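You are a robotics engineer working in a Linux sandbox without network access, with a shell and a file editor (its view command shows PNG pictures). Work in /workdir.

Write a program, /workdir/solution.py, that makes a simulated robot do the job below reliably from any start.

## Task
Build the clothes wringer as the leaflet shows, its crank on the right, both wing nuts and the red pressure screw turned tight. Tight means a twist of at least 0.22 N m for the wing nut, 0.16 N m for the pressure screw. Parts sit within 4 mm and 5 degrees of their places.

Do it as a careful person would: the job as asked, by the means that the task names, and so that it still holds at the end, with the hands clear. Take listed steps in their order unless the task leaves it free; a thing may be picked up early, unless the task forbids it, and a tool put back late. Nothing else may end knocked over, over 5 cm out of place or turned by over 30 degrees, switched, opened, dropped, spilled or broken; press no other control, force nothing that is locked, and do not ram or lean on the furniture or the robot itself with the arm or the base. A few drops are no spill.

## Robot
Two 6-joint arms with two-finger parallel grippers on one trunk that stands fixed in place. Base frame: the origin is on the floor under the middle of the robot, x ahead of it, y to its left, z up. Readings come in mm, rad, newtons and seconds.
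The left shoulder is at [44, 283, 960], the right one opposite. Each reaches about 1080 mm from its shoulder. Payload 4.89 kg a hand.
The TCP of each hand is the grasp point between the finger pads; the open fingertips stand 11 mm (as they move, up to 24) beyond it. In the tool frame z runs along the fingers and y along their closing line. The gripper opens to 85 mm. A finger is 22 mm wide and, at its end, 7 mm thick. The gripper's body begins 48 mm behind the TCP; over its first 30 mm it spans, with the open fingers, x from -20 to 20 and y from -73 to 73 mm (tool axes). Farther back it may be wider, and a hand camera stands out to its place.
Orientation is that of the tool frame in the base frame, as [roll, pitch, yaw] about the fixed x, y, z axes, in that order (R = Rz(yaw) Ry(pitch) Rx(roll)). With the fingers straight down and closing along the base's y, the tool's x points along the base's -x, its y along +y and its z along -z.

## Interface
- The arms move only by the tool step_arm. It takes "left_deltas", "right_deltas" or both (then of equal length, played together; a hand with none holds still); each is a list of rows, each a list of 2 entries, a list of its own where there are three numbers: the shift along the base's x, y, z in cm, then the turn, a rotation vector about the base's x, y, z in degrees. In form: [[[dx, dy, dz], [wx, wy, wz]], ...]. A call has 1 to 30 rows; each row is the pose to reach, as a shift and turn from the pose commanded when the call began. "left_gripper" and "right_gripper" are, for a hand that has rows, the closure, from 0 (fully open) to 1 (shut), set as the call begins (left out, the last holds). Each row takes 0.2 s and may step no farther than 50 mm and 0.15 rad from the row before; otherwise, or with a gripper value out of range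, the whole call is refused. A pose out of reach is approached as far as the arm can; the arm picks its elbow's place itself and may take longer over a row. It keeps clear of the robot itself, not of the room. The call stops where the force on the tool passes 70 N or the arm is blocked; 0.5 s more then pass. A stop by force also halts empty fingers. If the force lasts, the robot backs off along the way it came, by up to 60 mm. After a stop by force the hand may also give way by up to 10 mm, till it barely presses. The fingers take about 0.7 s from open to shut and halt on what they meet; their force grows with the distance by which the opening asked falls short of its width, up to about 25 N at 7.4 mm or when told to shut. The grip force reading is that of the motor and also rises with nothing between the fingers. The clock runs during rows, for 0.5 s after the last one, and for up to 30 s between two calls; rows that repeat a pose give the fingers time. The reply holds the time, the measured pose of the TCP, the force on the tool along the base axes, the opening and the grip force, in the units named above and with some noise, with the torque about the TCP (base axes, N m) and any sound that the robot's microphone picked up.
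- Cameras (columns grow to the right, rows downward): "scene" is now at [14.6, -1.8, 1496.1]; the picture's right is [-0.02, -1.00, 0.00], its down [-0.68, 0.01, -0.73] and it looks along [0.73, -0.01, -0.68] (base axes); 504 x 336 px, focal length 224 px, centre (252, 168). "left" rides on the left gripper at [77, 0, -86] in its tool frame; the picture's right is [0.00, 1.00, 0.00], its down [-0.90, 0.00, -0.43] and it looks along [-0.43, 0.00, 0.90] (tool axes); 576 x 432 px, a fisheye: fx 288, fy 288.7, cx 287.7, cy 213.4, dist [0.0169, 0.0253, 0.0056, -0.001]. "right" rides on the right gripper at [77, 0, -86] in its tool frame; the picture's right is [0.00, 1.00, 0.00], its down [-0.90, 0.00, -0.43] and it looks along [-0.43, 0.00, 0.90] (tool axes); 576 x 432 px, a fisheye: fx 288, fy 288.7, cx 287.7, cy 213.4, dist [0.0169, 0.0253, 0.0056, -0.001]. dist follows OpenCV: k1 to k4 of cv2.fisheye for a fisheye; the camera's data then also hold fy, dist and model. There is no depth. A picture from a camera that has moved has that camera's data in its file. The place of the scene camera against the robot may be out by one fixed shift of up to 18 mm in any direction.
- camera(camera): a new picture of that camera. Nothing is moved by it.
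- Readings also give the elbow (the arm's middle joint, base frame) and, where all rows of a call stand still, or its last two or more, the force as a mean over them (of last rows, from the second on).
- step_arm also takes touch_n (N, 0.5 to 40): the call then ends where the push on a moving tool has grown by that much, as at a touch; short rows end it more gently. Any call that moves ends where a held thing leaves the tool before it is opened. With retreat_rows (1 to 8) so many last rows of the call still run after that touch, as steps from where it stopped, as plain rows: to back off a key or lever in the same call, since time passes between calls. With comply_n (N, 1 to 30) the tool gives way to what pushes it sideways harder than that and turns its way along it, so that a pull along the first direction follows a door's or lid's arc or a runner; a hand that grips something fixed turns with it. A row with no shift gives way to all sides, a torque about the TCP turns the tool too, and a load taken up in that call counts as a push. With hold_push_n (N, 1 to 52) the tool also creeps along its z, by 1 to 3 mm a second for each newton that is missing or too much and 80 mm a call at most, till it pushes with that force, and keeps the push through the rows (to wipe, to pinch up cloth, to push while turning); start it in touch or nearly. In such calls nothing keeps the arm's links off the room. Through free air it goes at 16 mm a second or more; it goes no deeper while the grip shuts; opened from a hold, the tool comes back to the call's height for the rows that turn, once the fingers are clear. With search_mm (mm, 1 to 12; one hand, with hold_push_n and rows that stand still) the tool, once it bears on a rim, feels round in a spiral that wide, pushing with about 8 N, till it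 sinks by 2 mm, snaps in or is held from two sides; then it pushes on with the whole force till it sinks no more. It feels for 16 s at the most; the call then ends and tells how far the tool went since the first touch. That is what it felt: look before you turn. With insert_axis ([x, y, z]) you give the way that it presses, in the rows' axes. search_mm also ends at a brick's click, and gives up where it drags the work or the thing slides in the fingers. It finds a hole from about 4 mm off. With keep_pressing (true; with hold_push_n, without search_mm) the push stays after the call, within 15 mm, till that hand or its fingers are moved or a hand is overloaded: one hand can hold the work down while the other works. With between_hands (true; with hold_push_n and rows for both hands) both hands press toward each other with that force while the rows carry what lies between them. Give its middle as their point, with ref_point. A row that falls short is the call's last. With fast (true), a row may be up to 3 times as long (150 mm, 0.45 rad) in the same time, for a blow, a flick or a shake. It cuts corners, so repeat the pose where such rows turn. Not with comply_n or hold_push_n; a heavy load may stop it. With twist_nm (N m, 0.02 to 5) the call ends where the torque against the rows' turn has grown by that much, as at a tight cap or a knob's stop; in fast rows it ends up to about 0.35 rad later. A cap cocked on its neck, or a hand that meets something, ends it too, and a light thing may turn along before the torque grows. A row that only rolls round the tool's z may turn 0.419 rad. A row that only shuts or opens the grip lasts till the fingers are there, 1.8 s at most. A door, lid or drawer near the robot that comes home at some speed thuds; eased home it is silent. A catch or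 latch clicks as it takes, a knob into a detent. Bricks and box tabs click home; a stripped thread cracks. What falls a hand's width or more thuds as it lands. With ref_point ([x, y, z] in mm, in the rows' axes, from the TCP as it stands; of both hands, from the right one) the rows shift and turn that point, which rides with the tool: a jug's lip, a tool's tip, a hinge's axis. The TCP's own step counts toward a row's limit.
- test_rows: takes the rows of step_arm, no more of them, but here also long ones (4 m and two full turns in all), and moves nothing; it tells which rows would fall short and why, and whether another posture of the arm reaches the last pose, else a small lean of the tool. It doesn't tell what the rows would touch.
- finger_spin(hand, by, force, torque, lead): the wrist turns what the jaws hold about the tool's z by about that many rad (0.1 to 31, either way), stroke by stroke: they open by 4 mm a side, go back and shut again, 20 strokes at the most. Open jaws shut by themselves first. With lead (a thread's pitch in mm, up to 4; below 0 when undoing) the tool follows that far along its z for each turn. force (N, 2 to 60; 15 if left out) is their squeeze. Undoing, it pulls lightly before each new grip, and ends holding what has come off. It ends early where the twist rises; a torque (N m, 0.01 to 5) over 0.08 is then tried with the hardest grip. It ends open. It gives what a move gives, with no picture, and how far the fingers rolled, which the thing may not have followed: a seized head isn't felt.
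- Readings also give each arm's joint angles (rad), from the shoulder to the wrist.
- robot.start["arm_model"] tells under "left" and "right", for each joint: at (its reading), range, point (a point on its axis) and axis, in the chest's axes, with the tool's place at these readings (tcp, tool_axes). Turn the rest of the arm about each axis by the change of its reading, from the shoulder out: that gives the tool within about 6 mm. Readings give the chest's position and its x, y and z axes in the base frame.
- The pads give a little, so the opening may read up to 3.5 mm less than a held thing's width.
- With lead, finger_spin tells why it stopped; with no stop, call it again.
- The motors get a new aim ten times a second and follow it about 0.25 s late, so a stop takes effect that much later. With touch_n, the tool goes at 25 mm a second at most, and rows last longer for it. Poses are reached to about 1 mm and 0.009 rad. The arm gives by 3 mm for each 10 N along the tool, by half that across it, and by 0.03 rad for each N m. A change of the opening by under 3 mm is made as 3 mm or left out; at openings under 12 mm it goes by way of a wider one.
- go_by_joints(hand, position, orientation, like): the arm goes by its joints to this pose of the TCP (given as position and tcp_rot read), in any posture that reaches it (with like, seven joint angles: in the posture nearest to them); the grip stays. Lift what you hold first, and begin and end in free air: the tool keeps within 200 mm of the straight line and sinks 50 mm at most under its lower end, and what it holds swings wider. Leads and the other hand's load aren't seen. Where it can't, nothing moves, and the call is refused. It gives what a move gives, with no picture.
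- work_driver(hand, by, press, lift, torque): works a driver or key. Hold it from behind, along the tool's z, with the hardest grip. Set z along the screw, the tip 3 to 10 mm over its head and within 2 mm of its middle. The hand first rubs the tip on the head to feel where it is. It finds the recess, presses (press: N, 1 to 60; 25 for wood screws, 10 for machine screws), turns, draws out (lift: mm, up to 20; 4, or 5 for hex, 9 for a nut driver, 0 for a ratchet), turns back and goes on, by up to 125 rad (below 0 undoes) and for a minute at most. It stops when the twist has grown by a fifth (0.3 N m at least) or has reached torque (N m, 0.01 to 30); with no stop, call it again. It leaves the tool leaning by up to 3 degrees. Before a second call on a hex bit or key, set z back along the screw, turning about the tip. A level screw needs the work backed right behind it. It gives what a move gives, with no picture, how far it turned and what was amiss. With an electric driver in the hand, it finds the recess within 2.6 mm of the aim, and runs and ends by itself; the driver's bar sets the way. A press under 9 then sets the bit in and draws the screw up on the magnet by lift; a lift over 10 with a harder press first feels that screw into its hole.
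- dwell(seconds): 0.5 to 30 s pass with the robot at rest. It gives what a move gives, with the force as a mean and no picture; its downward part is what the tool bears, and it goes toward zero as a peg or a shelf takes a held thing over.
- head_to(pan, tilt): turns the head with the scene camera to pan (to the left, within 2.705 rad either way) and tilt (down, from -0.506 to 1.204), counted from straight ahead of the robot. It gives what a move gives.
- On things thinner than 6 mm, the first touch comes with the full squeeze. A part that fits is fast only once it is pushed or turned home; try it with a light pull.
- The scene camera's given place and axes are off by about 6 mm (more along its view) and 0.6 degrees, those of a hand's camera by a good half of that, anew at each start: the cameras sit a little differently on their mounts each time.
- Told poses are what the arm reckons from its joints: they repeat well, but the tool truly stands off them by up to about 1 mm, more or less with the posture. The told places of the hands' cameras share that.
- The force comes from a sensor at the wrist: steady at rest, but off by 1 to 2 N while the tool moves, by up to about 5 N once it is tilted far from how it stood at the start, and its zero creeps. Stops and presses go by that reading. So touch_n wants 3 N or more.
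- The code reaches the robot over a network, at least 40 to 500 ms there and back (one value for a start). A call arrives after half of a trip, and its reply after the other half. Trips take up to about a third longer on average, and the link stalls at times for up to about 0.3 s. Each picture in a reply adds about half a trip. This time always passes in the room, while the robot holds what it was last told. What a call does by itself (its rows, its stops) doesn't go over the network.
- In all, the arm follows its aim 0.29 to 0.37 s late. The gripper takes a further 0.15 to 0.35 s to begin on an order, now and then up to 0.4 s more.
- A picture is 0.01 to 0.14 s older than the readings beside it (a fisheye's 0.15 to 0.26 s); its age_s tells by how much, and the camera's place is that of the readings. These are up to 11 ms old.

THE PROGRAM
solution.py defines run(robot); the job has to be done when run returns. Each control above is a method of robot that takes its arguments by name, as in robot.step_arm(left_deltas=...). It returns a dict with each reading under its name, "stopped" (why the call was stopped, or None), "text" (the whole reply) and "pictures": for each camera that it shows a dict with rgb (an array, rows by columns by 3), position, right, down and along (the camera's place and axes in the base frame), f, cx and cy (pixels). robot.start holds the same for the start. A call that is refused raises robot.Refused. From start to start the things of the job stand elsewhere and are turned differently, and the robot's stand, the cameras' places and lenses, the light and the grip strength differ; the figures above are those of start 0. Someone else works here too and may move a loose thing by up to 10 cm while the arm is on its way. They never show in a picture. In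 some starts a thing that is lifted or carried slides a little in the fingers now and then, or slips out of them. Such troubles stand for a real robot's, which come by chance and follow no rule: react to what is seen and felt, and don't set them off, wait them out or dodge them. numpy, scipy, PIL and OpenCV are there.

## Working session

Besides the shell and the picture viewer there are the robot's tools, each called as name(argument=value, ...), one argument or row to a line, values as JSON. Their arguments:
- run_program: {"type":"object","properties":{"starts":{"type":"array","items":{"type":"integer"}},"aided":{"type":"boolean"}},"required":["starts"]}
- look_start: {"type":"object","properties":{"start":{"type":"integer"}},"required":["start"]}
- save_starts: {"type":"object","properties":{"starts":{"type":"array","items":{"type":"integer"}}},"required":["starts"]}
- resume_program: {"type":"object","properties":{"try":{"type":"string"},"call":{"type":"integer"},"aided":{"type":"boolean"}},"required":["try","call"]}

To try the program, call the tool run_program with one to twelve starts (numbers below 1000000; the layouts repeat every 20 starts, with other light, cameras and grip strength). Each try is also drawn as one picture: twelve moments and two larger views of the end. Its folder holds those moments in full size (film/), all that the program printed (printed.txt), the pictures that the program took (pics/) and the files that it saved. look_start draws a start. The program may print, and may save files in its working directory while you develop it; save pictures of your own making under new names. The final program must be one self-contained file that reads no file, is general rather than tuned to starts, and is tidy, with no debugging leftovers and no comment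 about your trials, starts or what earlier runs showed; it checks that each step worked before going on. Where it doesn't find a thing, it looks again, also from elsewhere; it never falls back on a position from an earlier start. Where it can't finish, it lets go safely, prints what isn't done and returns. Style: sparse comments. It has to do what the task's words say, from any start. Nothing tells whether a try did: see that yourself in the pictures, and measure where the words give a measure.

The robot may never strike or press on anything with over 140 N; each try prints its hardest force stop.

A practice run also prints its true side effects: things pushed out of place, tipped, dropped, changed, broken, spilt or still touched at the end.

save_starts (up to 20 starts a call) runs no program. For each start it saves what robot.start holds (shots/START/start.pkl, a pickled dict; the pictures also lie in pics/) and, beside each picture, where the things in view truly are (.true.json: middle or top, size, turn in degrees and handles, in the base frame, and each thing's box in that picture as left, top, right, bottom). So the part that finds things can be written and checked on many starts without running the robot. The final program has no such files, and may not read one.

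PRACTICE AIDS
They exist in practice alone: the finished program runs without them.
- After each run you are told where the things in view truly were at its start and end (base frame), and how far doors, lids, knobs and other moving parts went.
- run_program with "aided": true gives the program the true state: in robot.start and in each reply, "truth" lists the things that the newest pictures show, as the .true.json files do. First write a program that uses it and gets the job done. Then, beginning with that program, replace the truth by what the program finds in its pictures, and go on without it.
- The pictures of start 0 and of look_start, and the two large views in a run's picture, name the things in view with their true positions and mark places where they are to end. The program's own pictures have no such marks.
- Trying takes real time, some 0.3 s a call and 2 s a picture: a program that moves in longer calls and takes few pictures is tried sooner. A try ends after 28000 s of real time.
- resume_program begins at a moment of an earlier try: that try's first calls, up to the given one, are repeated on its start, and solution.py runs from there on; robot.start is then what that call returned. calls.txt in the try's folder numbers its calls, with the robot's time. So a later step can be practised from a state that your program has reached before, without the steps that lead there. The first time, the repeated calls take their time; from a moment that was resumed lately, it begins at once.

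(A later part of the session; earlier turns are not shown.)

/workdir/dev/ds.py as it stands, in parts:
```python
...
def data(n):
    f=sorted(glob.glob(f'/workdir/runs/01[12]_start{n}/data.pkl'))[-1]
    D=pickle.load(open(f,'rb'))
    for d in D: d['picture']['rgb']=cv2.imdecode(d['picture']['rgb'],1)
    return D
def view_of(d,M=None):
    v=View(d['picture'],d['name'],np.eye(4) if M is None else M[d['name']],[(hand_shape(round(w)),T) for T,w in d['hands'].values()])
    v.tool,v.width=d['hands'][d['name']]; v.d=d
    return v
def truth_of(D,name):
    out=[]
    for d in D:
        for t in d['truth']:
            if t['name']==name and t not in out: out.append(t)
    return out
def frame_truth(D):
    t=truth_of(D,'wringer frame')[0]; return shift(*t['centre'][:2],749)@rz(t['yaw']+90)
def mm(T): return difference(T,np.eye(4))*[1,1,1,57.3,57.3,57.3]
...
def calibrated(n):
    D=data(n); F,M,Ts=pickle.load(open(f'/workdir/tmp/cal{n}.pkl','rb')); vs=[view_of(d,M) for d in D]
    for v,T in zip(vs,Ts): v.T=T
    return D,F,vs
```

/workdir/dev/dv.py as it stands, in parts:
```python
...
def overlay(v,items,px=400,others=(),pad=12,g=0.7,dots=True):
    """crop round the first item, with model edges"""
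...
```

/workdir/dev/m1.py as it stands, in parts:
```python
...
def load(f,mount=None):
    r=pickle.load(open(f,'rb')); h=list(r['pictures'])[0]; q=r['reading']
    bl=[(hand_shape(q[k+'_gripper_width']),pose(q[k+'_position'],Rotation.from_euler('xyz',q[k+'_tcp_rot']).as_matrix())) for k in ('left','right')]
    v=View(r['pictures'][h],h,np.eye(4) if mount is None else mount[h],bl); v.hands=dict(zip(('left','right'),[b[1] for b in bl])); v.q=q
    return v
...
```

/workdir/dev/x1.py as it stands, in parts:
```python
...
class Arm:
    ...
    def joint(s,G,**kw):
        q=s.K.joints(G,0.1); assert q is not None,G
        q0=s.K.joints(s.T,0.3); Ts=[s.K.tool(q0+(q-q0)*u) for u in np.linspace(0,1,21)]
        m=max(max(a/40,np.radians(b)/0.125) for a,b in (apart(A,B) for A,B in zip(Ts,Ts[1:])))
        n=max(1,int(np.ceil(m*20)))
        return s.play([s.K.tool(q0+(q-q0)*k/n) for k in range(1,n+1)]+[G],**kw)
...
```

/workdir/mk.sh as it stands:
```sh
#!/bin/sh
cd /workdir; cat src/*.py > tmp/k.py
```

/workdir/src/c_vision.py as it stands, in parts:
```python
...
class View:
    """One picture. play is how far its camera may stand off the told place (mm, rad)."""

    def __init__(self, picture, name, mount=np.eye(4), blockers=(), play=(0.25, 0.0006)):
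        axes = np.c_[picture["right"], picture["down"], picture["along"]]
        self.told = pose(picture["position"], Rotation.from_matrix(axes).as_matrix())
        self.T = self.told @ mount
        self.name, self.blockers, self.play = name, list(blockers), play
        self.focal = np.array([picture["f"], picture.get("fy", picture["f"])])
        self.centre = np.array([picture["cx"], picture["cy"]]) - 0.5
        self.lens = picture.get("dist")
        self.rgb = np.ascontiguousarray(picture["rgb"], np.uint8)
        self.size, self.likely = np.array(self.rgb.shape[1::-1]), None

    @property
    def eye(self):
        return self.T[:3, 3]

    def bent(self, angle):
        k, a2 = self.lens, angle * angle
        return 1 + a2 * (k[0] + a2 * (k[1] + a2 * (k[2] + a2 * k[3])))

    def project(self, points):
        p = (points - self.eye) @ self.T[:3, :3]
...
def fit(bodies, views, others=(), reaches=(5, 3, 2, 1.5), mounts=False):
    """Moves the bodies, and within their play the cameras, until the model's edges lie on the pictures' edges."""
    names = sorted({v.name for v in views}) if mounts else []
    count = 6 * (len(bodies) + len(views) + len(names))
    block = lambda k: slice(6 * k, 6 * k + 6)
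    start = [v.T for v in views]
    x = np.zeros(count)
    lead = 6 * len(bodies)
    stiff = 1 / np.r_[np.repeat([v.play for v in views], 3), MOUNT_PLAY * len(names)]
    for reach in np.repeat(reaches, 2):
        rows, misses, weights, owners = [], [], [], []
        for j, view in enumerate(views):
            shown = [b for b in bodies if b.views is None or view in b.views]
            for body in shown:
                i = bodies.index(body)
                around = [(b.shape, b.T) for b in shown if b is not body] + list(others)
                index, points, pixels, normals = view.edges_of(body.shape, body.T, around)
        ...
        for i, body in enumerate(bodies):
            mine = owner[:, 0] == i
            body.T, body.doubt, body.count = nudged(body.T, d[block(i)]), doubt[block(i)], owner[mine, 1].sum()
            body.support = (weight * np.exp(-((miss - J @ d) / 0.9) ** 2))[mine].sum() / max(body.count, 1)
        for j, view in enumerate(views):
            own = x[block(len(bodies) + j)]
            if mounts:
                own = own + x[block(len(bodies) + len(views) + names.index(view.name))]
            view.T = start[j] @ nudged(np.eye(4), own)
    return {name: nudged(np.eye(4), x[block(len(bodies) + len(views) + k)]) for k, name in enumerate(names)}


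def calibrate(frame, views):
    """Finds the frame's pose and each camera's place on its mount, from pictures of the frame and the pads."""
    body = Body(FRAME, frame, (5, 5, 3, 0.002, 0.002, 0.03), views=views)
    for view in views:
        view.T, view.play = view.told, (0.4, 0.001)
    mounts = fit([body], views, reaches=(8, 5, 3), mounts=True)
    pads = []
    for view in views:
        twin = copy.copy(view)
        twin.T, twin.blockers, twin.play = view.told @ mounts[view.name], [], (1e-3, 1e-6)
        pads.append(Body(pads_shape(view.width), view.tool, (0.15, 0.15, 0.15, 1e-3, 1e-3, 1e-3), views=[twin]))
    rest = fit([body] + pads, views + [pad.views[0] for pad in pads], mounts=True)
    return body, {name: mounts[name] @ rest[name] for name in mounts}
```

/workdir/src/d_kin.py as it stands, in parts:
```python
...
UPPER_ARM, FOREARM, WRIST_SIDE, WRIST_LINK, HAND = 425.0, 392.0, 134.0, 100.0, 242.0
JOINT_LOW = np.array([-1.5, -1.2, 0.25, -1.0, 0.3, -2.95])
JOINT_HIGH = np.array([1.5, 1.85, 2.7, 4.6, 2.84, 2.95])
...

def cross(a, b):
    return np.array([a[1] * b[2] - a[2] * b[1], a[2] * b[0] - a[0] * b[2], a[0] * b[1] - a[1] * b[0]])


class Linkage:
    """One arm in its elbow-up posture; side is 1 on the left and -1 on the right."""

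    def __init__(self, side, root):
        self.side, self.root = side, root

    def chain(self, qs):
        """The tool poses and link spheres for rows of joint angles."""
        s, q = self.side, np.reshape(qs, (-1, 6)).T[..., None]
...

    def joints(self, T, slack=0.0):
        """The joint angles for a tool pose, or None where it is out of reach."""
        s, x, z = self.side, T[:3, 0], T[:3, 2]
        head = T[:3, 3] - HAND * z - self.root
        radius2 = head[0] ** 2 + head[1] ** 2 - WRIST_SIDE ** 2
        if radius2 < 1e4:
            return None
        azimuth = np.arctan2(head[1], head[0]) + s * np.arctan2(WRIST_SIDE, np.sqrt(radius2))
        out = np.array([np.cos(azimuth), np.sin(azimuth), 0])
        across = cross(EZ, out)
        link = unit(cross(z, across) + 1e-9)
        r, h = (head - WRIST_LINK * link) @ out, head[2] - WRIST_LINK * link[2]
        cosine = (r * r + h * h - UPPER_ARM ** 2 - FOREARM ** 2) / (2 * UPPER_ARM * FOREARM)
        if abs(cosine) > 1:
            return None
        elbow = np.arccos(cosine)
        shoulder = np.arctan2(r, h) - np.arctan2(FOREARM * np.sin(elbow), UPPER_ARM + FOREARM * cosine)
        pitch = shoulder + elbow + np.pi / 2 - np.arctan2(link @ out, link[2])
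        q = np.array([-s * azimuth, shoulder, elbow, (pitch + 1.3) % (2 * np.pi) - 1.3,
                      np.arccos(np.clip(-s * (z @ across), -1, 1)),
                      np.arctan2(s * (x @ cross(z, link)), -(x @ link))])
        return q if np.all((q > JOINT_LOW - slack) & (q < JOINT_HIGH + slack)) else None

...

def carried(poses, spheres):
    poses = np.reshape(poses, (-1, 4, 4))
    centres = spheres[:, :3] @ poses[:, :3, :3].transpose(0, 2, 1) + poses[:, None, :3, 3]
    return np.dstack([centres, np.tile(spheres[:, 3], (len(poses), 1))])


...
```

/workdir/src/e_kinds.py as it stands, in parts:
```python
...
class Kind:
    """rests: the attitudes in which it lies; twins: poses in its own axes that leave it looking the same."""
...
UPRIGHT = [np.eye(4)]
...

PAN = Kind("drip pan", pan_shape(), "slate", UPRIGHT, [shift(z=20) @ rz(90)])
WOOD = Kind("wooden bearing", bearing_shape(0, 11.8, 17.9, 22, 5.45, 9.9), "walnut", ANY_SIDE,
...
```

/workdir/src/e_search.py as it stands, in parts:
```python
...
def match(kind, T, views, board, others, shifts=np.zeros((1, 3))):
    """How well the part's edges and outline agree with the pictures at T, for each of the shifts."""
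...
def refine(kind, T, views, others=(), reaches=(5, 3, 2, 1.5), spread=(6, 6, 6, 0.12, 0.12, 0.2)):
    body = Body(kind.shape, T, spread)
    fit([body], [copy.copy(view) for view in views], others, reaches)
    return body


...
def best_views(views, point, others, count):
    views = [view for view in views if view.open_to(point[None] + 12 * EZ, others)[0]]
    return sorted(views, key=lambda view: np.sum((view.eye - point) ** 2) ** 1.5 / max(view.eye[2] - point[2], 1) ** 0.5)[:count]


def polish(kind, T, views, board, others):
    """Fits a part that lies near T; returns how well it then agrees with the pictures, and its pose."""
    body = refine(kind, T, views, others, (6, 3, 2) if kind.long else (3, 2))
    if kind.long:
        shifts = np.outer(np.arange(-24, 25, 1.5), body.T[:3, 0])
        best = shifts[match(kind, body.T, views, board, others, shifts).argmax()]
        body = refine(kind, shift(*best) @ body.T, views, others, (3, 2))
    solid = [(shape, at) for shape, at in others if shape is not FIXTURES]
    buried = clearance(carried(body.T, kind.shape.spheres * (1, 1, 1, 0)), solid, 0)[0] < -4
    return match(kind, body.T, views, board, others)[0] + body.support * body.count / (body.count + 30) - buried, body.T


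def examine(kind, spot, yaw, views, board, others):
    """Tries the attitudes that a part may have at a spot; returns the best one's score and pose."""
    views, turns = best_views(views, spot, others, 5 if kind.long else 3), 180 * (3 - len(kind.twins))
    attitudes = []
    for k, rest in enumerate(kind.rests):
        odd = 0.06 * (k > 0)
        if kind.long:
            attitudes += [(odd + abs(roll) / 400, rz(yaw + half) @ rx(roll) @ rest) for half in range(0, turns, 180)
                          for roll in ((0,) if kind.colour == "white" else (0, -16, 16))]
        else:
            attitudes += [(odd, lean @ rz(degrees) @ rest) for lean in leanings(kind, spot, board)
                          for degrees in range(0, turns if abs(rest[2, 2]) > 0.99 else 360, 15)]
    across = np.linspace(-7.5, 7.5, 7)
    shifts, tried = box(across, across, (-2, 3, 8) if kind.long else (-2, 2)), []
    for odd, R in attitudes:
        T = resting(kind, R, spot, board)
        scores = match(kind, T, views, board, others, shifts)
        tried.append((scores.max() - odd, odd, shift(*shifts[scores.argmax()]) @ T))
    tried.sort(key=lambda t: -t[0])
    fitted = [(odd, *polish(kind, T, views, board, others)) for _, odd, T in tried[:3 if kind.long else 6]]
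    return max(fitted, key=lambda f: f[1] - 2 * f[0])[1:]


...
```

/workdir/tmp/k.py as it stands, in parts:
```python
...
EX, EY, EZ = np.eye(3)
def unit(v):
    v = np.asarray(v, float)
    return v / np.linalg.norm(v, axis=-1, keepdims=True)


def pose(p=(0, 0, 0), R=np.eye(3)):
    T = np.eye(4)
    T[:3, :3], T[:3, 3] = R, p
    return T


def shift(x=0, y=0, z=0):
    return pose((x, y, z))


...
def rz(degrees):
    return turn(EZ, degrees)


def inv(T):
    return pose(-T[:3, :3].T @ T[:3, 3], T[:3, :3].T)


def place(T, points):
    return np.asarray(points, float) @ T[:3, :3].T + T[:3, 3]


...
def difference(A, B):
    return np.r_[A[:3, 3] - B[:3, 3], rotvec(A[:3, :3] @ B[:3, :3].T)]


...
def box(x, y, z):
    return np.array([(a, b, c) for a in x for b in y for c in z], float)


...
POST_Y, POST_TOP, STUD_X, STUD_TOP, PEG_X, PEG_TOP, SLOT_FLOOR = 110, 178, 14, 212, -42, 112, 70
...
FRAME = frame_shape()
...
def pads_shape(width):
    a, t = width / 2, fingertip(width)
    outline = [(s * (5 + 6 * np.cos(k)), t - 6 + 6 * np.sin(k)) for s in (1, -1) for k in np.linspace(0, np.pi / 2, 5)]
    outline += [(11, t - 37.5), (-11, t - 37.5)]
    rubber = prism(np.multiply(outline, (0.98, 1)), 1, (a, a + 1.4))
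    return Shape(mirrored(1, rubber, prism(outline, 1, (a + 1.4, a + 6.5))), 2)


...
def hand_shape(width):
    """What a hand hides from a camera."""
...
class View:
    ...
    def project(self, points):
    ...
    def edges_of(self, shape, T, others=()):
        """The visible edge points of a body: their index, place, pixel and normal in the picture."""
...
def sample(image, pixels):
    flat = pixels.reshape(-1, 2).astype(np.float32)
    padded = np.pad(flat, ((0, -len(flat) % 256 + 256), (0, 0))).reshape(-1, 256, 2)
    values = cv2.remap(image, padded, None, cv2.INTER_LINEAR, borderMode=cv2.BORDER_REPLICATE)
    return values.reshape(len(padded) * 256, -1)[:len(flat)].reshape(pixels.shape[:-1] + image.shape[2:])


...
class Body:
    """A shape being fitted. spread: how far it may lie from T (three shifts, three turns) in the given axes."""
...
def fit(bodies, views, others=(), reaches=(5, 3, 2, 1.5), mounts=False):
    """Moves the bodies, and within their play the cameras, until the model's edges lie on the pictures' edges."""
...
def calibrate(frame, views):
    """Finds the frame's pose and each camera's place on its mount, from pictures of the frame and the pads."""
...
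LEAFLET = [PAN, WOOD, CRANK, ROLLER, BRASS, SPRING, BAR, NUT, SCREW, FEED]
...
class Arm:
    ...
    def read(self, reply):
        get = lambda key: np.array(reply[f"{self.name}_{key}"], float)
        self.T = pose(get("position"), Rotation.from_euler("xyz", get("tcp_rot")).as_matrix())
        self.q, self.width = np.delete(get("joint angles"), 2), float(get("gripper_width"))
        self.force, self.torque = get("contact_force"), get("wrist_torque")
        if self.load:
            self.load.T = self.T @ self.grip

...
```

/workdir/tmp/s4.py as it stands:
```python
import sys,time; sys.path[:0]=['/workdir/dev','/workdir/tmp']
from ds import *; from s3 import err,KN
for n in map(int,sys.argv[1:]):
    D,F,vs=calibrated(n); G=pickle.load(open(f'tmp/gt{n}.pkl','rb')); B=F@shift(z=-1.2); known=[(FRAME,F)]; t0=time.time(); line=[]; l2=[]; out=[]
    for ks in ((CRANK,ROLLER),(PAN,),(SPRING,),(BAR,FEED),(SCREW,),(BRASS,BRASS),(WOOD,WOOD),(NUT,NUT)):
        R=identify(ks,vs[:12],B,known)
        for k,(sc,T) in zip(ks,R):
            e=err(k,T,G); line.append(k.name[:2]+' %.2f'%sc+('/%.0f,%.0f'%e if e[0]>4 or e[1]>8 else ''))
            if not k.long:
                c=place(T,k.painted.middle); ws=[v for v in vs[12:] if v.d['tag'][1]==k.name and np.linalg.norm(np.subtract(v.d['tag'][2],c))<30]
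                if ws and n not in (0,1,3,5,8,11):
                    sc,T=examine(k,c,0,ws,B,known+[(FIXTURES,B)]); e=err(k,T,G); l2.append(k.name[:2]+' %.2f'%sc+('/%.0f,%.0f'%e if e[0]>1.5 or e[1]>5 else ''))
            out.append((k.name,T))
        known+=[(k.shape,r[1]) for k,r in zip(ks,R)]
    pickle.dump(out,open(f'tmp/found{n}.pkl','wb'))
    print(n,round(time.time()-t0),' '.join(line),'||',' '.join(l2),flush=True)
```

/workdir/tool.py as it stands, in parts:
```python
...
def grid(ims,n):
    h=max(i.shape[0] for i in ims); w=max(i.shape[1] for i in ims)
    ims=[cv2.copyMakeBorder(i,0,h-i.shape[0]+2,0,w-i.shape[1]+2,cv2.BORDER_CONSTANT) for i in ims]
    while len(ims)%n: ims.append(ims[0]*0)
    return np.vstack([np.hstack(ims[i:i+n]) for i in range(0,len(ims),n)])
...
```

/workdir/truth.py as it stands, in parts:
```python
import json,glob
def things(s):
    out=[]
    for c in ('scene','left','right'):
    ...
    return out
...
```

```bash
cd /workdir; ls runs runs/012_start12 shots/0 shots/0/pics tmp | head -120; python3 truth.py | head -60
```

```text
runs:
002_start1
003_start0
004_start9
005_start9
006_start15
007_start15
007_start2
007_start9
008_start15
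009_start9
010_start11
010_start8
011_start0
011_start1
011_start10
011_start11
011_start2
011_start3
011_start4
011_start5
011_start6
011_start7
011_start8
011_start9
012_start12
012_start13
012_start14
012_start15
012_start16
012_start17
012_start18
012_start19

runs/012_start12:
calls.txt
data.pkl
film
film.png
pics
printed.txt
solution.py

shots/0:
pics
start.pkl

shots/0/pics:
000_left.json
000_left.png
000_left.true.json
000_right.json
000_right.png
000_right.true.json
000_scene.json
000_scene.png
000_scene.true.json

tmp:
a.png
b.png
c.png
c1.py
c1_a.pkl
c1_b.pkl
c2.py
c3.py
c4.py
c5.py
c6.py
cal0.pkl
cal1.pkl
cal10.pkl
cal11.pkl
cal12.pkl
cal13.pkl
cal14.pkl
cal15.pkl
cal16.pkl
cal17.pkl
cal18.pkl
cal19.pkl
cal2.pkl
cal3.pkl
cal4.pkl
cal5.pkl
cal6.pkl
cal7.pkl
cal8.pkl
cal9.pkl
cols.pkl
data.pkl
dry.py
found0.pkl
found1.pkl
found10.pkl
found11.pkl
found12.pkl
found13.pkl
found14.pkl
found15.pkl
found16.pkl
found17.pkl
found18.pkl
found19.pkl
found2.pkl
found3.pkl
found4.pkl
found5.pkl
found6.pkl
found7.pkl
found8.pkl
found9.pkl
gt0.pkl
gt1.pkl
gt10.pkl
gt11.pkl
gt12.pkl
gt13.pkl
gt14.pkl
wringer parts board
   0 [767, -9, 764] yaw -90 tilt 0 z[740, 789]
   1 
   2 
   3 
   4 
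   5 
   6 [781, -11, 764] yaw -89 tilt 0 z[740, 789]
   7 [871, 114, 764] yaw -91 tilt 0 z[740, 789]
   8 
   9 [729, 12, 764] yaw -90 tilt 0 z[740, 789]
   10 [877, 104, 764] yaw -89 tilt 0 z[740, 789]
   11 [875, 40, 764] yaw -90 tilt 0 z[740, 789]
   12 
   13 
   14 [782, -46, 764] yaw -89 tilt 0 z[740, 789]
   15 [725, 40, 764] yaw -90 tilt 0 z[740, 789]
   16 
   17 
   18 
   19 
wringer frame
   0 [827, -9, 855] yaw -90 tilt 0 z[749, 961]
   1 [932, 14, 855] yaw -89 tilt 0 z[749, 961]
   2 [785, 92, 855] yaw -91 tilt 0 z[749, 961]
   3 [835, 40, 855] yaw -90 tilt 0 z[749, 961]
   4 [947, -58, 855] yaw -90 tilt 0 z[749, 961]
   5 [985, -140, 855] yaw -91 tilt 0 z[749, 961]
   6 [841, -11, 855] yaw -89 tilt 0 z[749, 961]
   7 [931, 113, 855] yaw -91 tilt 0 z[749, 961]
   8 [948, 54, 855] yaw -90 tilt 0 z[749, 961]
   9 [789, 12, 855] yaw -90 tilt 0 z[749, 961]
   10 [937, 105, 855] yaw -89 tilt 0 z[749, 961]
   11 [935, 40, 855] yaw -90 tilt 0 z[749, 961]
   12 [835, 90, 855] yaw -90 tilt 0 z[749, 961]
   13 [889, 6, 855] yaw -90 tilt 0 z[749, 961]
   14 [842, -45, 855] yaw -89 tilt 0 z[749, 961]
   15 [785, 40, 855] yaw -90 tilt 0 z[749, 961]
   16 [831, 11, 855] yaw -90 tilt 0 z[749, 961]
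   17 [839, -72, 855] yaw -90 tilt 0 z[749, 961]
   18 [841, 43, 855] yaw -90 tilt 0 z[749, 961]
   19 [935, -10, 855] yaw -90 tilt 0 z[749, 961]
drip pan
   0 [759, 398, 753] yaw 0 tilt 11 z[740, 767]
   1 [756, 376, 756] yaw -175 tilt 0 z[749, 764]
   2 [706, 445, 756] yaw -1 tilt 0 z[749, 764]
   3 [783, 425, 756] yaw -19 tilt 0 z[749, 764]
   4 [861, 294, 756] yaw 0 tilt 0 z[749, 764]
   5 [890, 215, 756] yaw -5 tilt 0 z[749, 764]
   6 [753, 373, 756] yaw -20 tilt 0 z[749, 764]
   7 [833, 491, 756] yaw 169 tilt 0 z[749, 764]
   8 [927, 426, 756] yaw 24 tilt 0 z[749, 764]
   9 [785, 361, 756] yaw 5 tilt 0 z[749, 764]
   10 [847, 456, 756] yaw 1 tilt 0 z[749, 764]
   11 [816, 403, 756] yaw 173 tilt 0 z[749, 764]
   12 [750, 442, 756] yaw 0 tilt 0 z[749, 764]
   13 [828, 389, 756] yaw -15 tilt 0 z[749, 764]
   14 [735, 307, 756] yaw 7 tilt 0 z[749, 764]
   15 [728, 393, 756] yaw 179 tilt 0 z[749, 764]
   16 [782, 365, 756] yaw -178 tilt 0 z[749, 764]
```

View /workdir/start0/pics/000_scene.png

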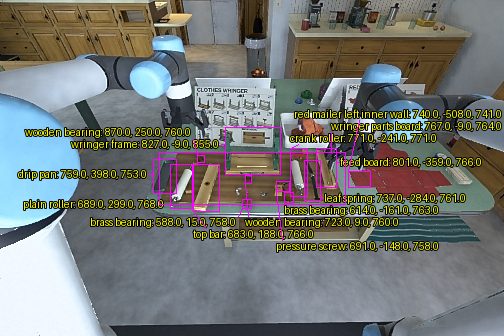

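```bash
cd /workdir; export OMP_NUM_THREADS=1 OPENBLAS_NUM_THREADS=1; ./mk.sh; cat > tmp/v1.py <<'E'
import sys; sys.path[:0]=['/workdir/dev']
from ds import *; import tool
D=data(13)
ims=[D[k]['picture']['rgb'][...,::-1] for k in (0,1,4,5)]
cv2.imwrite('tmp/a.png',tool.grid([tool.gam(i) for i in ims],2))
E
python3 tmp/v1.py; ls pics | head -30; ls runs/005_start9 | head -40
```

```text
calls.txt
f0.pkl
f1.pkl
f2.pkl
f3.pkl
f4.pkl
f5.pkl
f6.pkl
f7.pkl
film
film.png
g0.pkl
g1.pkl
g2.pkl
g3.pkl
h0.pkl
h1.pkl
l0.pkl
l1.pkl
l10.pkl
l11.pkl
l12.pkl
l13.pkl
l14.pkl
l2.pkl
l3.pkl
l4.pkl
l5.pkl
l6.pkl
l7.pkl
l8.pkl
l9.pkl
pics
printed.txt
r0.pkl
r1.pkl
r10.pkl
r11.pkl
r12.pkl
r13.pkl
```

View /workdir/tmp/a.png

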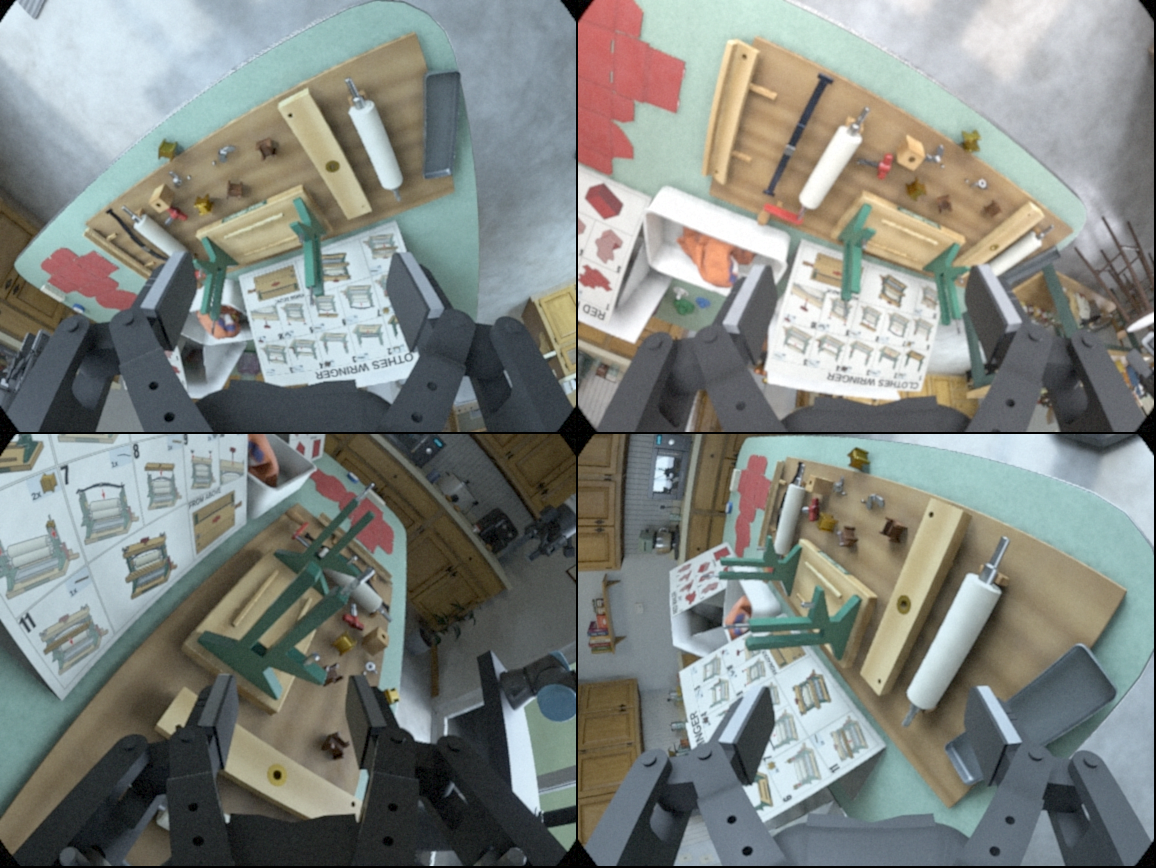

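```bash
cd /workdir; export OMP_NUM_THREADS=1 OPENBLAS_NUM_THREADS=1; cp -r src tmp/src_v0; python3 - <<'E'
import re
s=open('src/d_kin.py').read()
a=s.index('def cross(a, b):'); b=s.index('class Linkage')
s=s[:a]+'''def dot(a, b):
    return (a * b).sum(-1)


'''+s[b:]
a=s.index('    def joints(self, T'); b=s.index('def carried(')
s=s[:a]+'''    def joints(self, tools, slack=0.0):
        """The joint angles for tool poses; NaN where one is out of reach."""
        s, tools = self.side, np.asarray(tools)
        x, z = tools[..., :3, 0], tools[..., :3, 2]
        head = tools[..., :3, 3] - HAND * z - self.root
        radius2 = head[..., 0] ** 2 + head[..., 1] ** 2 - WRIST_SIDE ** 2
        azimuth = np.arctan2(head[..., 1], head[..., 0]) + s * np.arctan2(WRIST_SIDE, np.sqrt(np.abs(radius2)))
        out = np.stack([np.cos(azimuth), np.sin(azimuth), 0 * azimuth], -1)
        across = out[..., [1, 0, 2]] * (-1, 1, 0)
        link = unit(np.cross(z, across) + 1e-9)
        r, h = dot(head - WRIST_LINK * link, out), head[..., 2] - WRIST_LINK * link[..., 2]
        cosine = np.clip((r * r + h * h - UPPER_ARM ** 2 - FOREARM ** 2) / (2 * UPPER_ARM * FOREARM), -1, 1)
        elbow = np.arccos(cosine)
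        shoulder = np.arctan2(r, h) - np.arctan2(FOREARM * np.sin(elbow), UPPER_ARM + FOREARM * cosine)
        pitch = shoulder + elbow + np.pi / 2 - np.arctan2(dot(link, out), link[..., 2])
        q = np.stack([-s * azimuth, shoulder, elbow, (pitch + 1.3) % (2 * np.pi) - 1.3,
                      np.arccos(np.clip(-s * dot(z, across), -1, 1)),
                      np.arctan2(s * dot(x, np.cross(z, link)), -dot(x, link))], -1)
        fine = np.all((q > JOINT_LOW - slack) & (q < JOINT_HIGH + slack), -1) & (radius2 > 1e4)
        return np.where(fine[..., None], q, np.nan)

    def along(self, tools, slack=0.0):
        """The joint angles for a run of nearby poses, or None unless the arm passes through all of them."""
        qs = self.joints(tools, slack)
        return None if np.isnan(qs).any() or np.abs(np.diff(qs, axis=0)).max(initial=0) > 1 else qs


def strain(q):
    """A cost for postures near the stretched elbow, the straight wrist or the end of the last joint."""
    excess = [3 * (0.55 - q[..., 2]), 3 * (abs(q[..., 4] - np.pi / 2) - 1), 2 * (abs(q[..., 5]) - 2.6)]
    return np.maximum(excess, 0).sum(0)


'''+s[b:]
open('src/d_kin.py','w').write(s)
s=open('src/e_search.py').read()
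s+='''

def find_frame(views):
    """Finds the frame by its two green posts; returns it as a fitted body."""
    step, up = 5, np.outer(np.arange(60, 175, 14), EZ)
    xs, ys = np.arange(500, 1150, step), np.arange(-480, 480, step)
    greens = [cv2.GaussianBlur(np.log((view.rgb[..., 1] + 6.0) / (view.rgb[..., 0] + 6.0)), (0, 0), 1.5) for view in views]
    options = []
    for z in range(720, 790, 10):
        feet = box(xs, ys, [z])
        posts = sum(np.clip(sample(np.float32(green), view.project(feet[:, None] + up)), -0.3, 0.8).mean(1)
                    for view, green in zip(views, greens))
        posts = cv2.blur(np.float32(posts).reshape(len(xs), -1), (3, 5))
        posts -= cv2.blur(posts, (15, 15))
        for yaw in range(-40, 41, 2):
            i, j = np.round(place(rz(yaw), (0, POST_Y / step, 0))[:2]).astype(int)
            pairs = np.minimum(np.roll(posts, (i, j), (0, 1)), np.roll(posts, (-i, -j), (0, 1)))
            i, j = np.unravel_index(pairs.argmax(), pairs.shape)
            options.append((pairs.max(), shift(xs[i], ys[j], z) @ rz(yaw)))
    options.sort(key=lambda option: -option[0])
    across, bodies = np.linspace(-15, 15, 11), []
    for _, T in options[:6]:
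        shifts = box(across, across, (-12, -6, 0, 6, 12))
        T = shift(*shifts[match(STAND, T, views, None, (), shifts).argmax()]) @ T
        bodies.append(Body(FRAME, T, (10, 10, 10, 0.002, 0.002, 0.1)))
        loose = [copy.copy(view) for view in views]
        for view in loose:
            view.play = (3, 0.006)
        fit(bodies[-1:], loose, reaches=(8, 5, 3, 2))
    return max(bodies, key=lambda body: body.support)
'''
open('src/e_search.py','w').write(s)
s=open('src/e_kinds.py').read()
s=s.replace('PAN = Kind(','STAND = Kind("frame", FRAME, None, UPRIGHT, [])\nPAN = Kind(')
open('src/e_kinds.py','w').write(s)
E
./mk.sh; cat > tmp/f1.py <<'E'
import sys,time; sys.path[:0]=['/workdir/dev']
from ds import *
for n in map(int,sys.argv[1:]):
    D=data(n); vs=[view_of(d) for d in D[:12]]; t=time.time(); b=find_frame(vs[:2]); t=time.time()-t
    F=frame_truth(D); c,M=calibrate(b.T,vs)
    print(n,'%.1fs %.2f'%(t,b.support),mm(inv(F)@b.T)[[0,1,2,5]].round(1),'%.2f'%c.support,mm(inv(F)@c.T).round(1),*[mm(M[k])[:3].round(1) for k in M],flush=True)
E
(python3 tmp/f1.py 0 1 2 3 4 5 6 7 8 9 > tmp/o1 & python3 tmp/f1.py 10 11 12 13 14 15 16 17 18 19 > tmp/o2; wait); cat tmp/o1 tmp/o2
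```

```text
0 1.1s 0.46 [ 2.9 -3.2 -3.1 -0.6] 0.57 [ 0.7 -0.4  1.8 -0.   0.1 -0.1] [ 1.5 -0.5  1.3] [-0.2 -3.2  2.8]
1 1.1s 0.54 [ 7.9 -1.9 -7.3 -0.5] 0.54 [ 2.1  0.5 -0.1  0.1  0.1 -0.2] [ 3.9  3.6 -1.4] [  1.    1.3 -12.9]
2 1.0s 0.59 [ 5.  -2.5 -2.2  0. ] 0.58 [ 0.7 -0.5  0.5 -0.   0.2  0.1] [-1.1 -1.6 -6.7] [-0.3  1.4  3.4]
3 1.0s 0.58 [ 4.2 -0.8 -0.9  0.1] 0.59 [ 0.9 -0.5  1.1 -0.1  0.2  0.1] [ 1.6 -3.   3.3] [ 1.   0.8 -4.3]
4 1.1s 0.53 [ 8.6  1.2 -2.3  0.1] 0.48 [ 3.8  1.8 -0.5  0.1  0.1  0.1] [-0.1  3.2  2.2] [-1.9 -0.1 -3.2]
5 0.9s 0.56 [ 5.5 -0.1  0.4 -0.7] 0.58 [ 1.1 -0.2  1.3 -0.1  0.1 -0.3] [-1.2  2.1  2.1] [ 0.4  4.1 -4. ]
6 1.0s 0.55 [ 3.   1.5 -0.1 -0.3] 0.57 [ 1.   0.5  1.9  0.   0.2 -0.2] [-1.1  4.2 -0.1] [-1.9 -2.   2.9]
7 0.9s 0.56 [ 8.9  1.8 -0.8  0.3] 0.52 [ 4.1  0.4 -0.5  0.1  0.1 -0. ] [2.  2.6 0.5] [ 1.  -1.3 -1.4]
8 1.2s 0.52 [ 7.4  4.6 -0.   0.1] 0.54 [1.  0.1 0.5 0.  0.3 0.2] [-2.8 -1.6  1.9] [-1.2 -2.  -5. ]
9 1.1s 0.55 [ 5.7  0.1 -2.8 -0.1] 0.56 [ 0.3 -0.1  0.9 -0.1  0.2 -0. ] [-1.3 -1.3 -2.4] [-0.3 -0.2 -2.2]
10 1.1s 0.56 [ 8.2  1.  -0.8 -0.1] 0.58 [ 1.6  0.   1.1 -0.   0.2 -0.2] [ 0.6 -0.3 -2.5] [-0.  -0.6  0.2]
11 1.1s 0.52 [ 5.2 -4.2 -0.6 -0. ] 0.41 [ 2.3 -3.3  2.5  0.3  0.2  0.1] [-8.7 -0.3 -4.1] [-1.9 -3.4  1.2]
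12 1.4s 0.56 [ 1.6 -1.7 -2.7  0.1] 0.58 [ 0.2  0.1  1.   0.1  0.3 -0.1] [ 2.3  3.3 -3.2] [0.8 1.4 1.8]
13 1.2s 0.50 [ 5.9  3.4 -1.  -0.4] 0.52 [ 1.1  0.4  1.1  0.1  0.2 -0.4] [-1.   4.1  0.1] [-2.5 -2.1  0.4]
14 1.1s 0.51 [-2.4 -0.9  0.9 -0.1] 0.54 [-0.4 -0.6  1.2 -0.   0.2 -0.2] [-0.4 -0.   1.9] [-2.4  3.4  8. ]
15 1.1s 0.57 [1.  0.5 0.6 0.3] 0.58 [0.6 0.7 1.5 0.1 0.2 0.1] [2.7 1.5 2.7] [-0.7 -3.4  3.6]
16 1.1s 0.59 [ 5.1  0.4  1.5 -0.1] 0.60 [ 0.5 -0.   1.  -0.   0.2  0. ] [-2.9  0.3  2.6] [ 1.  -2.9  2.9]
17 1.1s 0.55 [ 1.8 -2.1 -2.6 -0.4] 0.55 [ 1.3 -0.1  1.1 -0.   0.2 -0.2] [ 2.6  0.8 -4. ] [-2.   1.9  1.3]
18 1.1s 0.53 [ 6.2 -2.8 -2.7 -0.1] 0.55 [ 0.8  0.5  1.5 -0.   0.2 -0. ] [ 4.4  0.1 -7.1] [ 0.9 -2.   0.5]
19 0.9s 0.57 [ 6.4 -5.2  0.1 -0.6] 0.43 [ 3.4 -4.   2.3  0.   0.4 -0.3] [-0.6  2.2 -3.8] [ 1.5  0.1 -1.9]
```

```bash
cd /workdir; export OMP_NUM_THREADS=1 OPENBLAS_NUM_THREADS=1; python3 - <<'E'
s=open('src/c_vision.py').read()
s=s[:s.index('\n\ndef calibrate(')]
s=s.replace('''    """One picture. play is how far its camera may stand off the told place (mm, rad)."""

    def __init__(self, picture, name, mount=np.eye(4), blockers=(), play=(0.25, 0.0006)):
        axes = np.c_[picture["right"], picture["down"], picture["along"]]
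        self.told = pose(picture["position"], Rotation.from_matrix(axes).as_matrix())
        self.T = self.told @ mount
        self.name, self.blockers, self.play = name, list(blockers), play
''','''    """One picture. hands: the opening and pose of its own hand and of the other one.
    play: how far its camera may stand off its reckoned place, rest (mm, rad)."""

    def __init__(self, picture, name, mount, hands):
        axes = np.c_[picture["right"], picture["down"], picture["along"]]
        self.T = self.rest = pose(picture["position"], Rotation.from_matrix(axes).as_matrix()) @ mount
        self.name, self.play, (self.width, self.tool) = name, (0.25, 0.0006), hands[0]
        self.blockers = [(hand_shape(round(width)), T) for width, T in hands]
''')
s=s.replace('''    @property
    def eye(self):''','''    def but(self, **changes):
        twin = copy.copy(self)
        vars(twin).update(changes)
        return twin

    @property
    def eye(self):''')
s=s.replace('''    start = [v.T for v in views]
    x = np.zeros(count)
    lead = 6 * len(bodies)
''','''    lead, x = 6 * len(bodies), np.zeros(count)
    x[lead:lead + 6 * len(views)] = np.ravel([difference(inv(v.rest) @ v.T, np.eye(4)) for v in views])
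''')
s=s.replace("view.T = start[j] @ nudged","view.T = view.rest @ nudged")
open('src/c_vision.py','w').write(s)
s=open('src/e_search.py').read()
s=s.replace("fit([body], [copy.copy(view) for view in views], others, reaches)","fit([body], [view.but() for view in views], others, reaches)")
s=s.replace('''        loose = [copy.copy(view) for view in views]
        for view in loose:
            view.play = (3, 0.006)
        fit(bodies[-1:], loose, reaches=(8, 5, 3, 2))
''','''        fit(bodies[-1:], [view.but(play=(3, 0.006)) for view in views], reaches=(8, 5, 3, 2))
''')
s+='''

def calibrate(frame, views):
    """Finds the frame's pose and each camera's place on its mount, from pictures of the frame and the pads."""
    body = Body(FRAME, frame, (8, 8, 5, 0.002, 0.002, 0.03), views=views)
    mounts, across = {view.name: np.eye(4) for view in views}, np.linspace(-16, 16, 17)
    for view in views:
        shifts = box(across, across, [0]) @ view.T[:3, :3].T
        scores = match(STAND, frame, [view], None, (), shifts) - 0.002 * np.linalg.norm(shifts, axis=1)
        view.T = shift(*-shifts[scores.argmax()]) @ view.T
    for play, reaches in (((5, 0.004), (4, 3)), ((1, 0.002), (4, 3)), ((0.4, 0.001), (6, 4, 3)), ((0.4, 0.001), (2, 1.5))):
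        pads = []
        for view in views:
            view.play = play
            if play[0] < 1:
                bare = view.but(T=view.rest, blockers=[], play=(1e-3, 1e-6))
                pads.append(Body(pads_shape(view.width), view.tool, [0.15] * 3 + [1e-3] * 3, views=[bare]))
        found = fit([body] + pads, views + [pad.views[0] for pad in pads], reaches=reaches, mounts=True)
        mounts = {name: mounts[name] @ found[name] for name in mounts}
        for view in views:
            view.rest = view.rest @ found[view.name]
    return body, mounts
'''
open('src/e_search.py','w').write(s)
s=open('dev/ds.py').read()
s=s.replace('''[(hand_shape(round(w)),T) for T,w in d['hands'].values()])
    v.tool,v.width=d['hands'][d['name']]; v.d=d''','''[d['hands'][k][::-1] for k in sorted(d['hands'],key=lambda k:k!=d['name'])])
    v.d=d''')
open('dev/ds.py','w').write(s)
E
./mk.sh; (python3 tmp/f1.py 0 1 2 3 4 5 6 7 8 9 > tmp/o1 & python3 tmp/f1.py 10 11 12 13 14 15 16 17 18 19 > tmp/o2; wait); cat tmp/o1 tmp/o2 | cut -d']' -f2-
```

```text
 0.57 [ 0.5 -0.4  2.1 -0.   0.1 -0.1] [ 1.5 -0.5  1.3] [-0.2 -3.1  2.8]
 0.56 [ 0.6 -0.3  0.5 -0.   0.3 -0.2] [ 3.3  3.5 -1.5] [  0.9   1.3 -13.1]
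 0.58 [ 0.6 -0.5  0.7 -0.   0.2  0.1] [-1.1 -1.5 -6.8] [-0.4  1.4  3.4]
 0.59 [ 0.6 -0.4  1.4 -0.1  0.2  0.1] [ 1.5 -3.   3.3] [ 0.9  0.4 -4.4]
 0.55 [ 1.2  0.6  1.  -0.   0.2  0.3] [-3.5  1.1 -1.8] [-2.   0.1 -3.4]
 0.57 [ 0.6 -0.1  1.6 -0.1  0.2 -0.3] [-1.2  2.1  2.1] [ 0.1  3.7 -4.3]
 0.57 [ 0.8  0.5  2.2  0.   0.2 -0.2] [-1.1  4.2 -0.1] [-2.1 -1.7  2.9]
 0.54 [ 2.  -0.1  1.2  0.   0.1  0.2] [-1.6  0.3 -3.7] [ 0.6 -1.5 -1.8]
 0.54 [0.8 0.3 0.8 0.  0.3 0.2] [-2.8 -1.6  1.9] [-1.3 -1.9 -5. ]
 0.55 [-0.  -0.1  1.1 -0.1  0.2  0. ] [-1.3 -1.2 -2.4] [-0.5 -0.3 -2.2]
 0.57 [ 1.3  0.   1.4 -0.   0.2 -0.2] [ 0.6 -0.3 -2.5] [-0.2 -0.3  0.4]
 0.54 [ 0.8  0.2  1.2  0.1  0.2 -0. ] [-0.5 -3.8 -3.5] [2.7 5.6 0.8]
 0.57 [ 0.   0.1  1.4  0.1  0.3 -0.1] [ 2.1  3.5 -3.2] [1.1 1.5 1.5]
 0.52 [ 0.9  0.3  1.4  0.1  0.2 -0.4] [-0.9  4.   0.1] [-2.6 -2.1  0.4]
 0.53 [-0.1 -0.4  1.3  0.   0.2 -0.2] [-0.4 -0.1  1.9] [-2.6  3.7  8. ]
 0.58 [0.7 0.8 1.9 0.1 0.2 0.1] [2.7 1.5 2.7] [-0.7 -3.4  3.6]
 0.60 [ 0.4  0.   1.2 -0.   0.2  0. ] [-2.9  0.3  2.6] [ 1.  -2.9  2.9]
 0.55 [ 1.   0.9  1.8  0.1  0.2 -0.2] [ 2.4  0.6 -4.2] [-1.6  2.3  1.4]
 0.55 [ 0.5  0.5  1.9  0.   0.2 -0. ] [ 4.4  0.1 -7.1] [ 0.7 -2.2  0.4]
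 0.55 [0.5 1.2 1.7 0.2 0.3 0.1] [ 1.8 -2.5 -3.8] [-0.8  1.1  2.1]
```

```bash
cd /workdir; export OMP_NUM_THREADS=1 OPENBLAS_NUM_THREADS=1; cat > tmp/c6.py <<'E'
import sys,time; sys.path[:0]=['/workdir/dev']
from ds import *
for n in map(int,sys.argv[1:]):
    D=data(n); vs=[view_of(d) for d in D[:12]]; b,M=calibrate(find_frame(vs[:2]).T,vs)
    pickle.dump((b.T,M,[v.T for v in vs]),open(f'tmp/cal{n}.pkl','wb')); o=[]; p=[]
    for v in vs:
        x=Body(FRAME,b.T,[.01]*3+[1e-5]*3); fit([x],[v.but(rest=v.T,play=(.01,1e-5))],reaches=(1.5,)); o.append(int(x.support*100))
        x=Body(pads_shape(v.width),v.tool,[.01]*3+[1e-5]*3); fit([x],[v.but(T=v.rest,blockers=[],play=(.01,1e-5))],reaches=(1.5,)); p.append(int(x.support*100))
    print(n,*o,'|',min(p),max(p),'|',max(np.linalg.norm(mm(inv(v.rest)@v.T)[:3]) for v in vs).round(1))
E
python3 - <<'E'
s=open('src/e_search.py').read()
s=s.replace('''    return match(kind, body.T, views, board, others)[0] + body.support * body.count / (body.count + 30) - buried, body.T''','''    shown = body.count / max(sum(view.edges_of(kind.shape, body.T, (), False)[0].size for view in views), 1)
    score = match(kind, body.T, views, board, others)[0] + body.support * body.count / (body.count + 30)
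    return score * min(1, shown / 0.5) - buried, body.T''') if 0 else s
open('src/e_search.py','w').write(s)
E
(python3 tmp/c6.py 0 1 2 3 4 5 6 7 8 9 > tmp/o1 & python3 tmp/c6.py 10 11 12 13 14 15 16 17 18 19 > tmp/o2; wait); cat tmp/o1 tmp/o2; cat tmp/s3.py | head -20; (python3 tmp/s4.py 0 1 2 3 4 5 6 7 8 9 > tmp/o1 & python3 tmp/s4.py 10 11 12 13 14 15 16 17 18 19 > tmp/o2; wait);  cat tmp/o1 tmp/o2 | sed -E 's/ [a-z]{2} [01]\.[0-9]{2}( |$)/ /g; s/ [a-z]{2} [01]\.[0-9]{2}( |$)/ /g; s/ [a-z]{2} [01]\.[0-9]{2}( |$)/ /g'
```

```text
0 55 54 55 55 53 52 69 61 50 57 52 65 | 23 65 | 0.5
1 56 49 54 56 60 57 70 51 51 54 49 61 | 11 72 | 0.6
2 58 56 55 57 57 57 60 60 53 60 57 57 | 26 70 | 0.7
3 54 58 53 54 52 54 64 68 58 62 56 68 | 12 63 | 0.7
4 56 46 58 58 58 55 66 42 46 51 48 58 | 8 71 | 0.5
5 54 55 57 52 57 56 65 49 47 67 58 59 | 6 56 | 0.7
6 51 56 47 51 49 52 64 64 53 59 58 67 | 21 68 | 0.9
7 51 57 48 46 55 50 55 58 47 52 56 61 | 10 55 | 1.2
8 45 56 44 49 51 44 58 56 57 56 55 63 | 7 53 | 0.5
9 54 52 58 51 50 53 65 58 48 54 53 63 | 12 71 | 0.8
10 53 55 51 50 59 56 60 56 53 58 58 63 | 20 67 | 0.7
11 43 59 43 43 50 53 44 61 55 60 59 69 | 13 57 | 0.7
12 56 52 54 49 58 58 62 61 52 58 50 60 | 17 61 | 0.9
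13 50 45 50 51 53 51 63 51 45 52 46 60 | 13 57 | 0.5
14 49 52 51 50 50 43 58 59 45 63 53 58 | 21 60 | 0.7
15 57 54 60 50 52 56 69 64 53 58 55 61 | 18 74 | 0.8
16 57 59 53 55 57 53 64 67 58 62 57 68 | 8 64 | 0.6
17 52 55 52 52 53 46 58 51 52 56 55 63 | 14 64 | 0.6
18 48 55 49 51 46 48 61 65 54 59 51 64 | 24 66 | 0.5
19 48 60 49 52 50 48 62 58 56 57 57 67 | 9 62 | 0.6
import sys,time; sys.path[:0]=['/workdir/dev']
from ds import *; import tool,dv
KN={k.name:k for k in LEAFLET}
def err(k,T,G):
    E=[]
    for g in G:
        if g[0]==k.name:
            for tw in k.twins:
                a=apart(T@tw,g[1])[1] if k is not ROLLER else min(slope(T[:3,0],g[1][:3,0]),slope(-T[:3,0],g[1][:3,0]))
                E.append((np.linalg.norm(place(T,k.shape.middle)-place(g[1],k.shape.middle)),a))
    return min(E,key=lambda e:e[0]+e[1]/10)
if __name__=='__main__':
  for n in map(int,sys.argv[1:]):
    D,F,vs=calibrated(n); G=pickle.load(open(f'tmp/gt{n}.pkl','rb')); B=F@shift(z=-1.2); known=[(FRAME,F),(FIXTURES,B)]; t0=time.time(); line=[]
    for k in (CRANK,ROLLER,PAN,SPRING,BAR,FEED,SCREW,BRASS,WOOD,NUT):
        S=seeds(k,vs[:12],B,known,len(k.seats)+1+(k in(CRANK,BAR)))
        line.append(k.name[:5]+' '+' '.join('%.2f/%.0f'%(s,min(np.linalg.norm((p-place(g[1],KN[g[0]].painted.middle))[:2]) for g in G if g[0]==k.name)) for s,p,y in S))
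        known+=[(k.shape,g[1]) for g in G if g[0]==k.name]
    print(n,round(time.time()-t0),' | '.join(line),flush=True)
0 28 br 1.11 || 
1 29 fe 1.41/11,180 wo 0.90/1,178 || 
2 44 br 1.19 || 
3 35 dr 1.19/5,4 wo 0.97/1,179 || 
4 42 br 1.11 wi 0.95/1,10 || pr 1.12/2,3 wi 0.82/2,25 
5 29 br 1.16 || 
6 42 br 1.06 wo 0.83/0,179 || wo 0.94/1,180 
7 49 pr 1.03/2,10 || pr 0.90/1,6 
8 28 br 1.22 || 
9 51 br 1.13 || 
10 47 br 1.09 wi 1.41/176,129 || 
11 35 br 1.22 || 
12 47 br 1.21 || pr 0.85/3,6 
13 38 br 1.01 || 
14 56 dr 1.20/4,12 wo 0.76 wi 0.84/3,13 wi 0.70/3,16 || wi 0.83/2,5 wi 0.54/3,31
15 45 br 1.26 || 
16 51 br 1.28 wi 0.69/4,25 || 
17 48 br 1.06 || pr 1.01/2,6 wo 0.98/2,1 
18 42 br 1.22 || pr 0.86/3,5 wo 0.68/3,12 
19 44 br 1.18 wo 0.75/2,177 || wo 0.96/0,180 
```

```bash
cd /workdir; export OMP_NUM_THREADS=1 OPENBLAS_NUM_THREADS=1; python3 - <<'E'
s=open('src/e_search.py').read()
s=s.replace('''    return match(kind, body.T, views, board, others)[0] + body.support * body.count / (body.count + 30) - buried, body.T''','''    shown, whole = (sum(len(view.edges_of(kind.shape, body.T, hiders)[0]) for view in views) for hiders in (others, ()))
    score = match(kind, body.T, views, board, others)[0] + body.support * body.count / (body.count + 30)
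    return score * min(1, 1.5 * shown / max(whole, 1)) - buried, body.T''')
s=s.replace("(-2, 3, 8) if kind.long else (-2, 2)), []","(-2, 3, 8) if kind.long else (-6, -2, 2)), []")
s=s.replace("tried[:3 if kind.long else 6]","tried[:3 if kind.long else 8]")
open('src/e_search.py','w').write(s)
E
./mk.sh; (python3 tmp/s4.py 10 16 > tmp/o1 & python3 tmp/s4.py 14 4 > tmp/o2; wait);  cat tmp/o1 tmp/o2; cat > tmp/v2.py <<'E'
import sys; sys.path[:0]=['/workdir/dev','/workdir/tmp']
from ds import *; import dv,tool
KN={k.name:k for k in LEAFLET}; ims=[]
for n,name in ((1,'feed board'),(14,'drip pan'),(14,'wing nut')):
    D,F,vs=calibrated(n); R=pickle.load(open(f'tmp/found{n}.pkl','rb'))
    for nm,T in R:
        if nm==name:
            k=KN[nm]; c=place(T,k.shape.middle); P=place(T,k.shape.corners); print(n,nm,((P.min(0)+P.max(0))/2).round(1),[ (t['centre'],t.get('tilt')) for t in truth_of(D[:12],nm)])
            for v in best_views(vs if n==14 else vs[:12],c,(),3): ims.append(dv.overlay(v,[(k.shape,T)],280))
cv2.imwrite('tmp/a.png',tool.grid(ims,6))
E
python3 tmp/v2.py
```

```text
10 49 cr 1.50 pl 1.58 dr 1.27 le 1.46 to 1.62 fe 1.49 pr 1.04 br 1.09 br 1.12 wo 0.86 wo 0.82 wi 0.86 wi 1.18 || pr 0.96 br 1.24 br 1.13 wo 0.92 wo 0.83 wi 0.94/1,7 wi 1.01
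16 53 cr 1.41 pl 1.42 dr 1.42 le 1.43 to 1.46 fe 1.51 pr 1.28 br 1.28 br 1.14 wo 0.96 wo 0.98 wi 1.15 wi 0.84/2,21 || pr 1.15 br 1.18 br 1.26 wo 1.20 wo 1.19 wi 1.22 wi 0.99
14 59 cr 1.40 pl 1.34 dr 1.20/4,12 le 1.37 to 1.41 fe 1.13 pr 1.20 br 1.03 br 1.05 wo 0.90 wo 0.85 wi 0.84/3,13 wi 0.87/0,12 || pr 1.24 br 1.17 br 1.18 wo 0.97 wo 1.12 wi 0.83/2,5 wi 0.53/3,30
4 46 cr 1.37 pl 1.45 dr 1.30 le 1.32 to 1.53 fe 1.35 pr 1.17 br 1.11 br 1.00 wo 0.94 wo 0.88 wi 0.99 wi 1.01 || pr 1.12/2,3 br 1.22 br 1.14 wo 1.09 wo 0.92 wi 0.81/2,26 wi 1.00
1 feed board [ 846.4 -337.7  765.2] [([846.0, -337.0, 766.0], 0)]
14 drip pan [736.4 307.1 755.1] [([735.0, 307.0, 756.0], 0)]
14 wing nut [673.1 -24.3 756.7] [([604.0, 12.0, 747.0], 90), ([676.0, -26.0, 756.0], 90)]
14 wing nut [602.7  12.1 751.5] [([604.0, 12.0, 747.0], 90), ([676.0, -26.0, 756.0], 90)]
```

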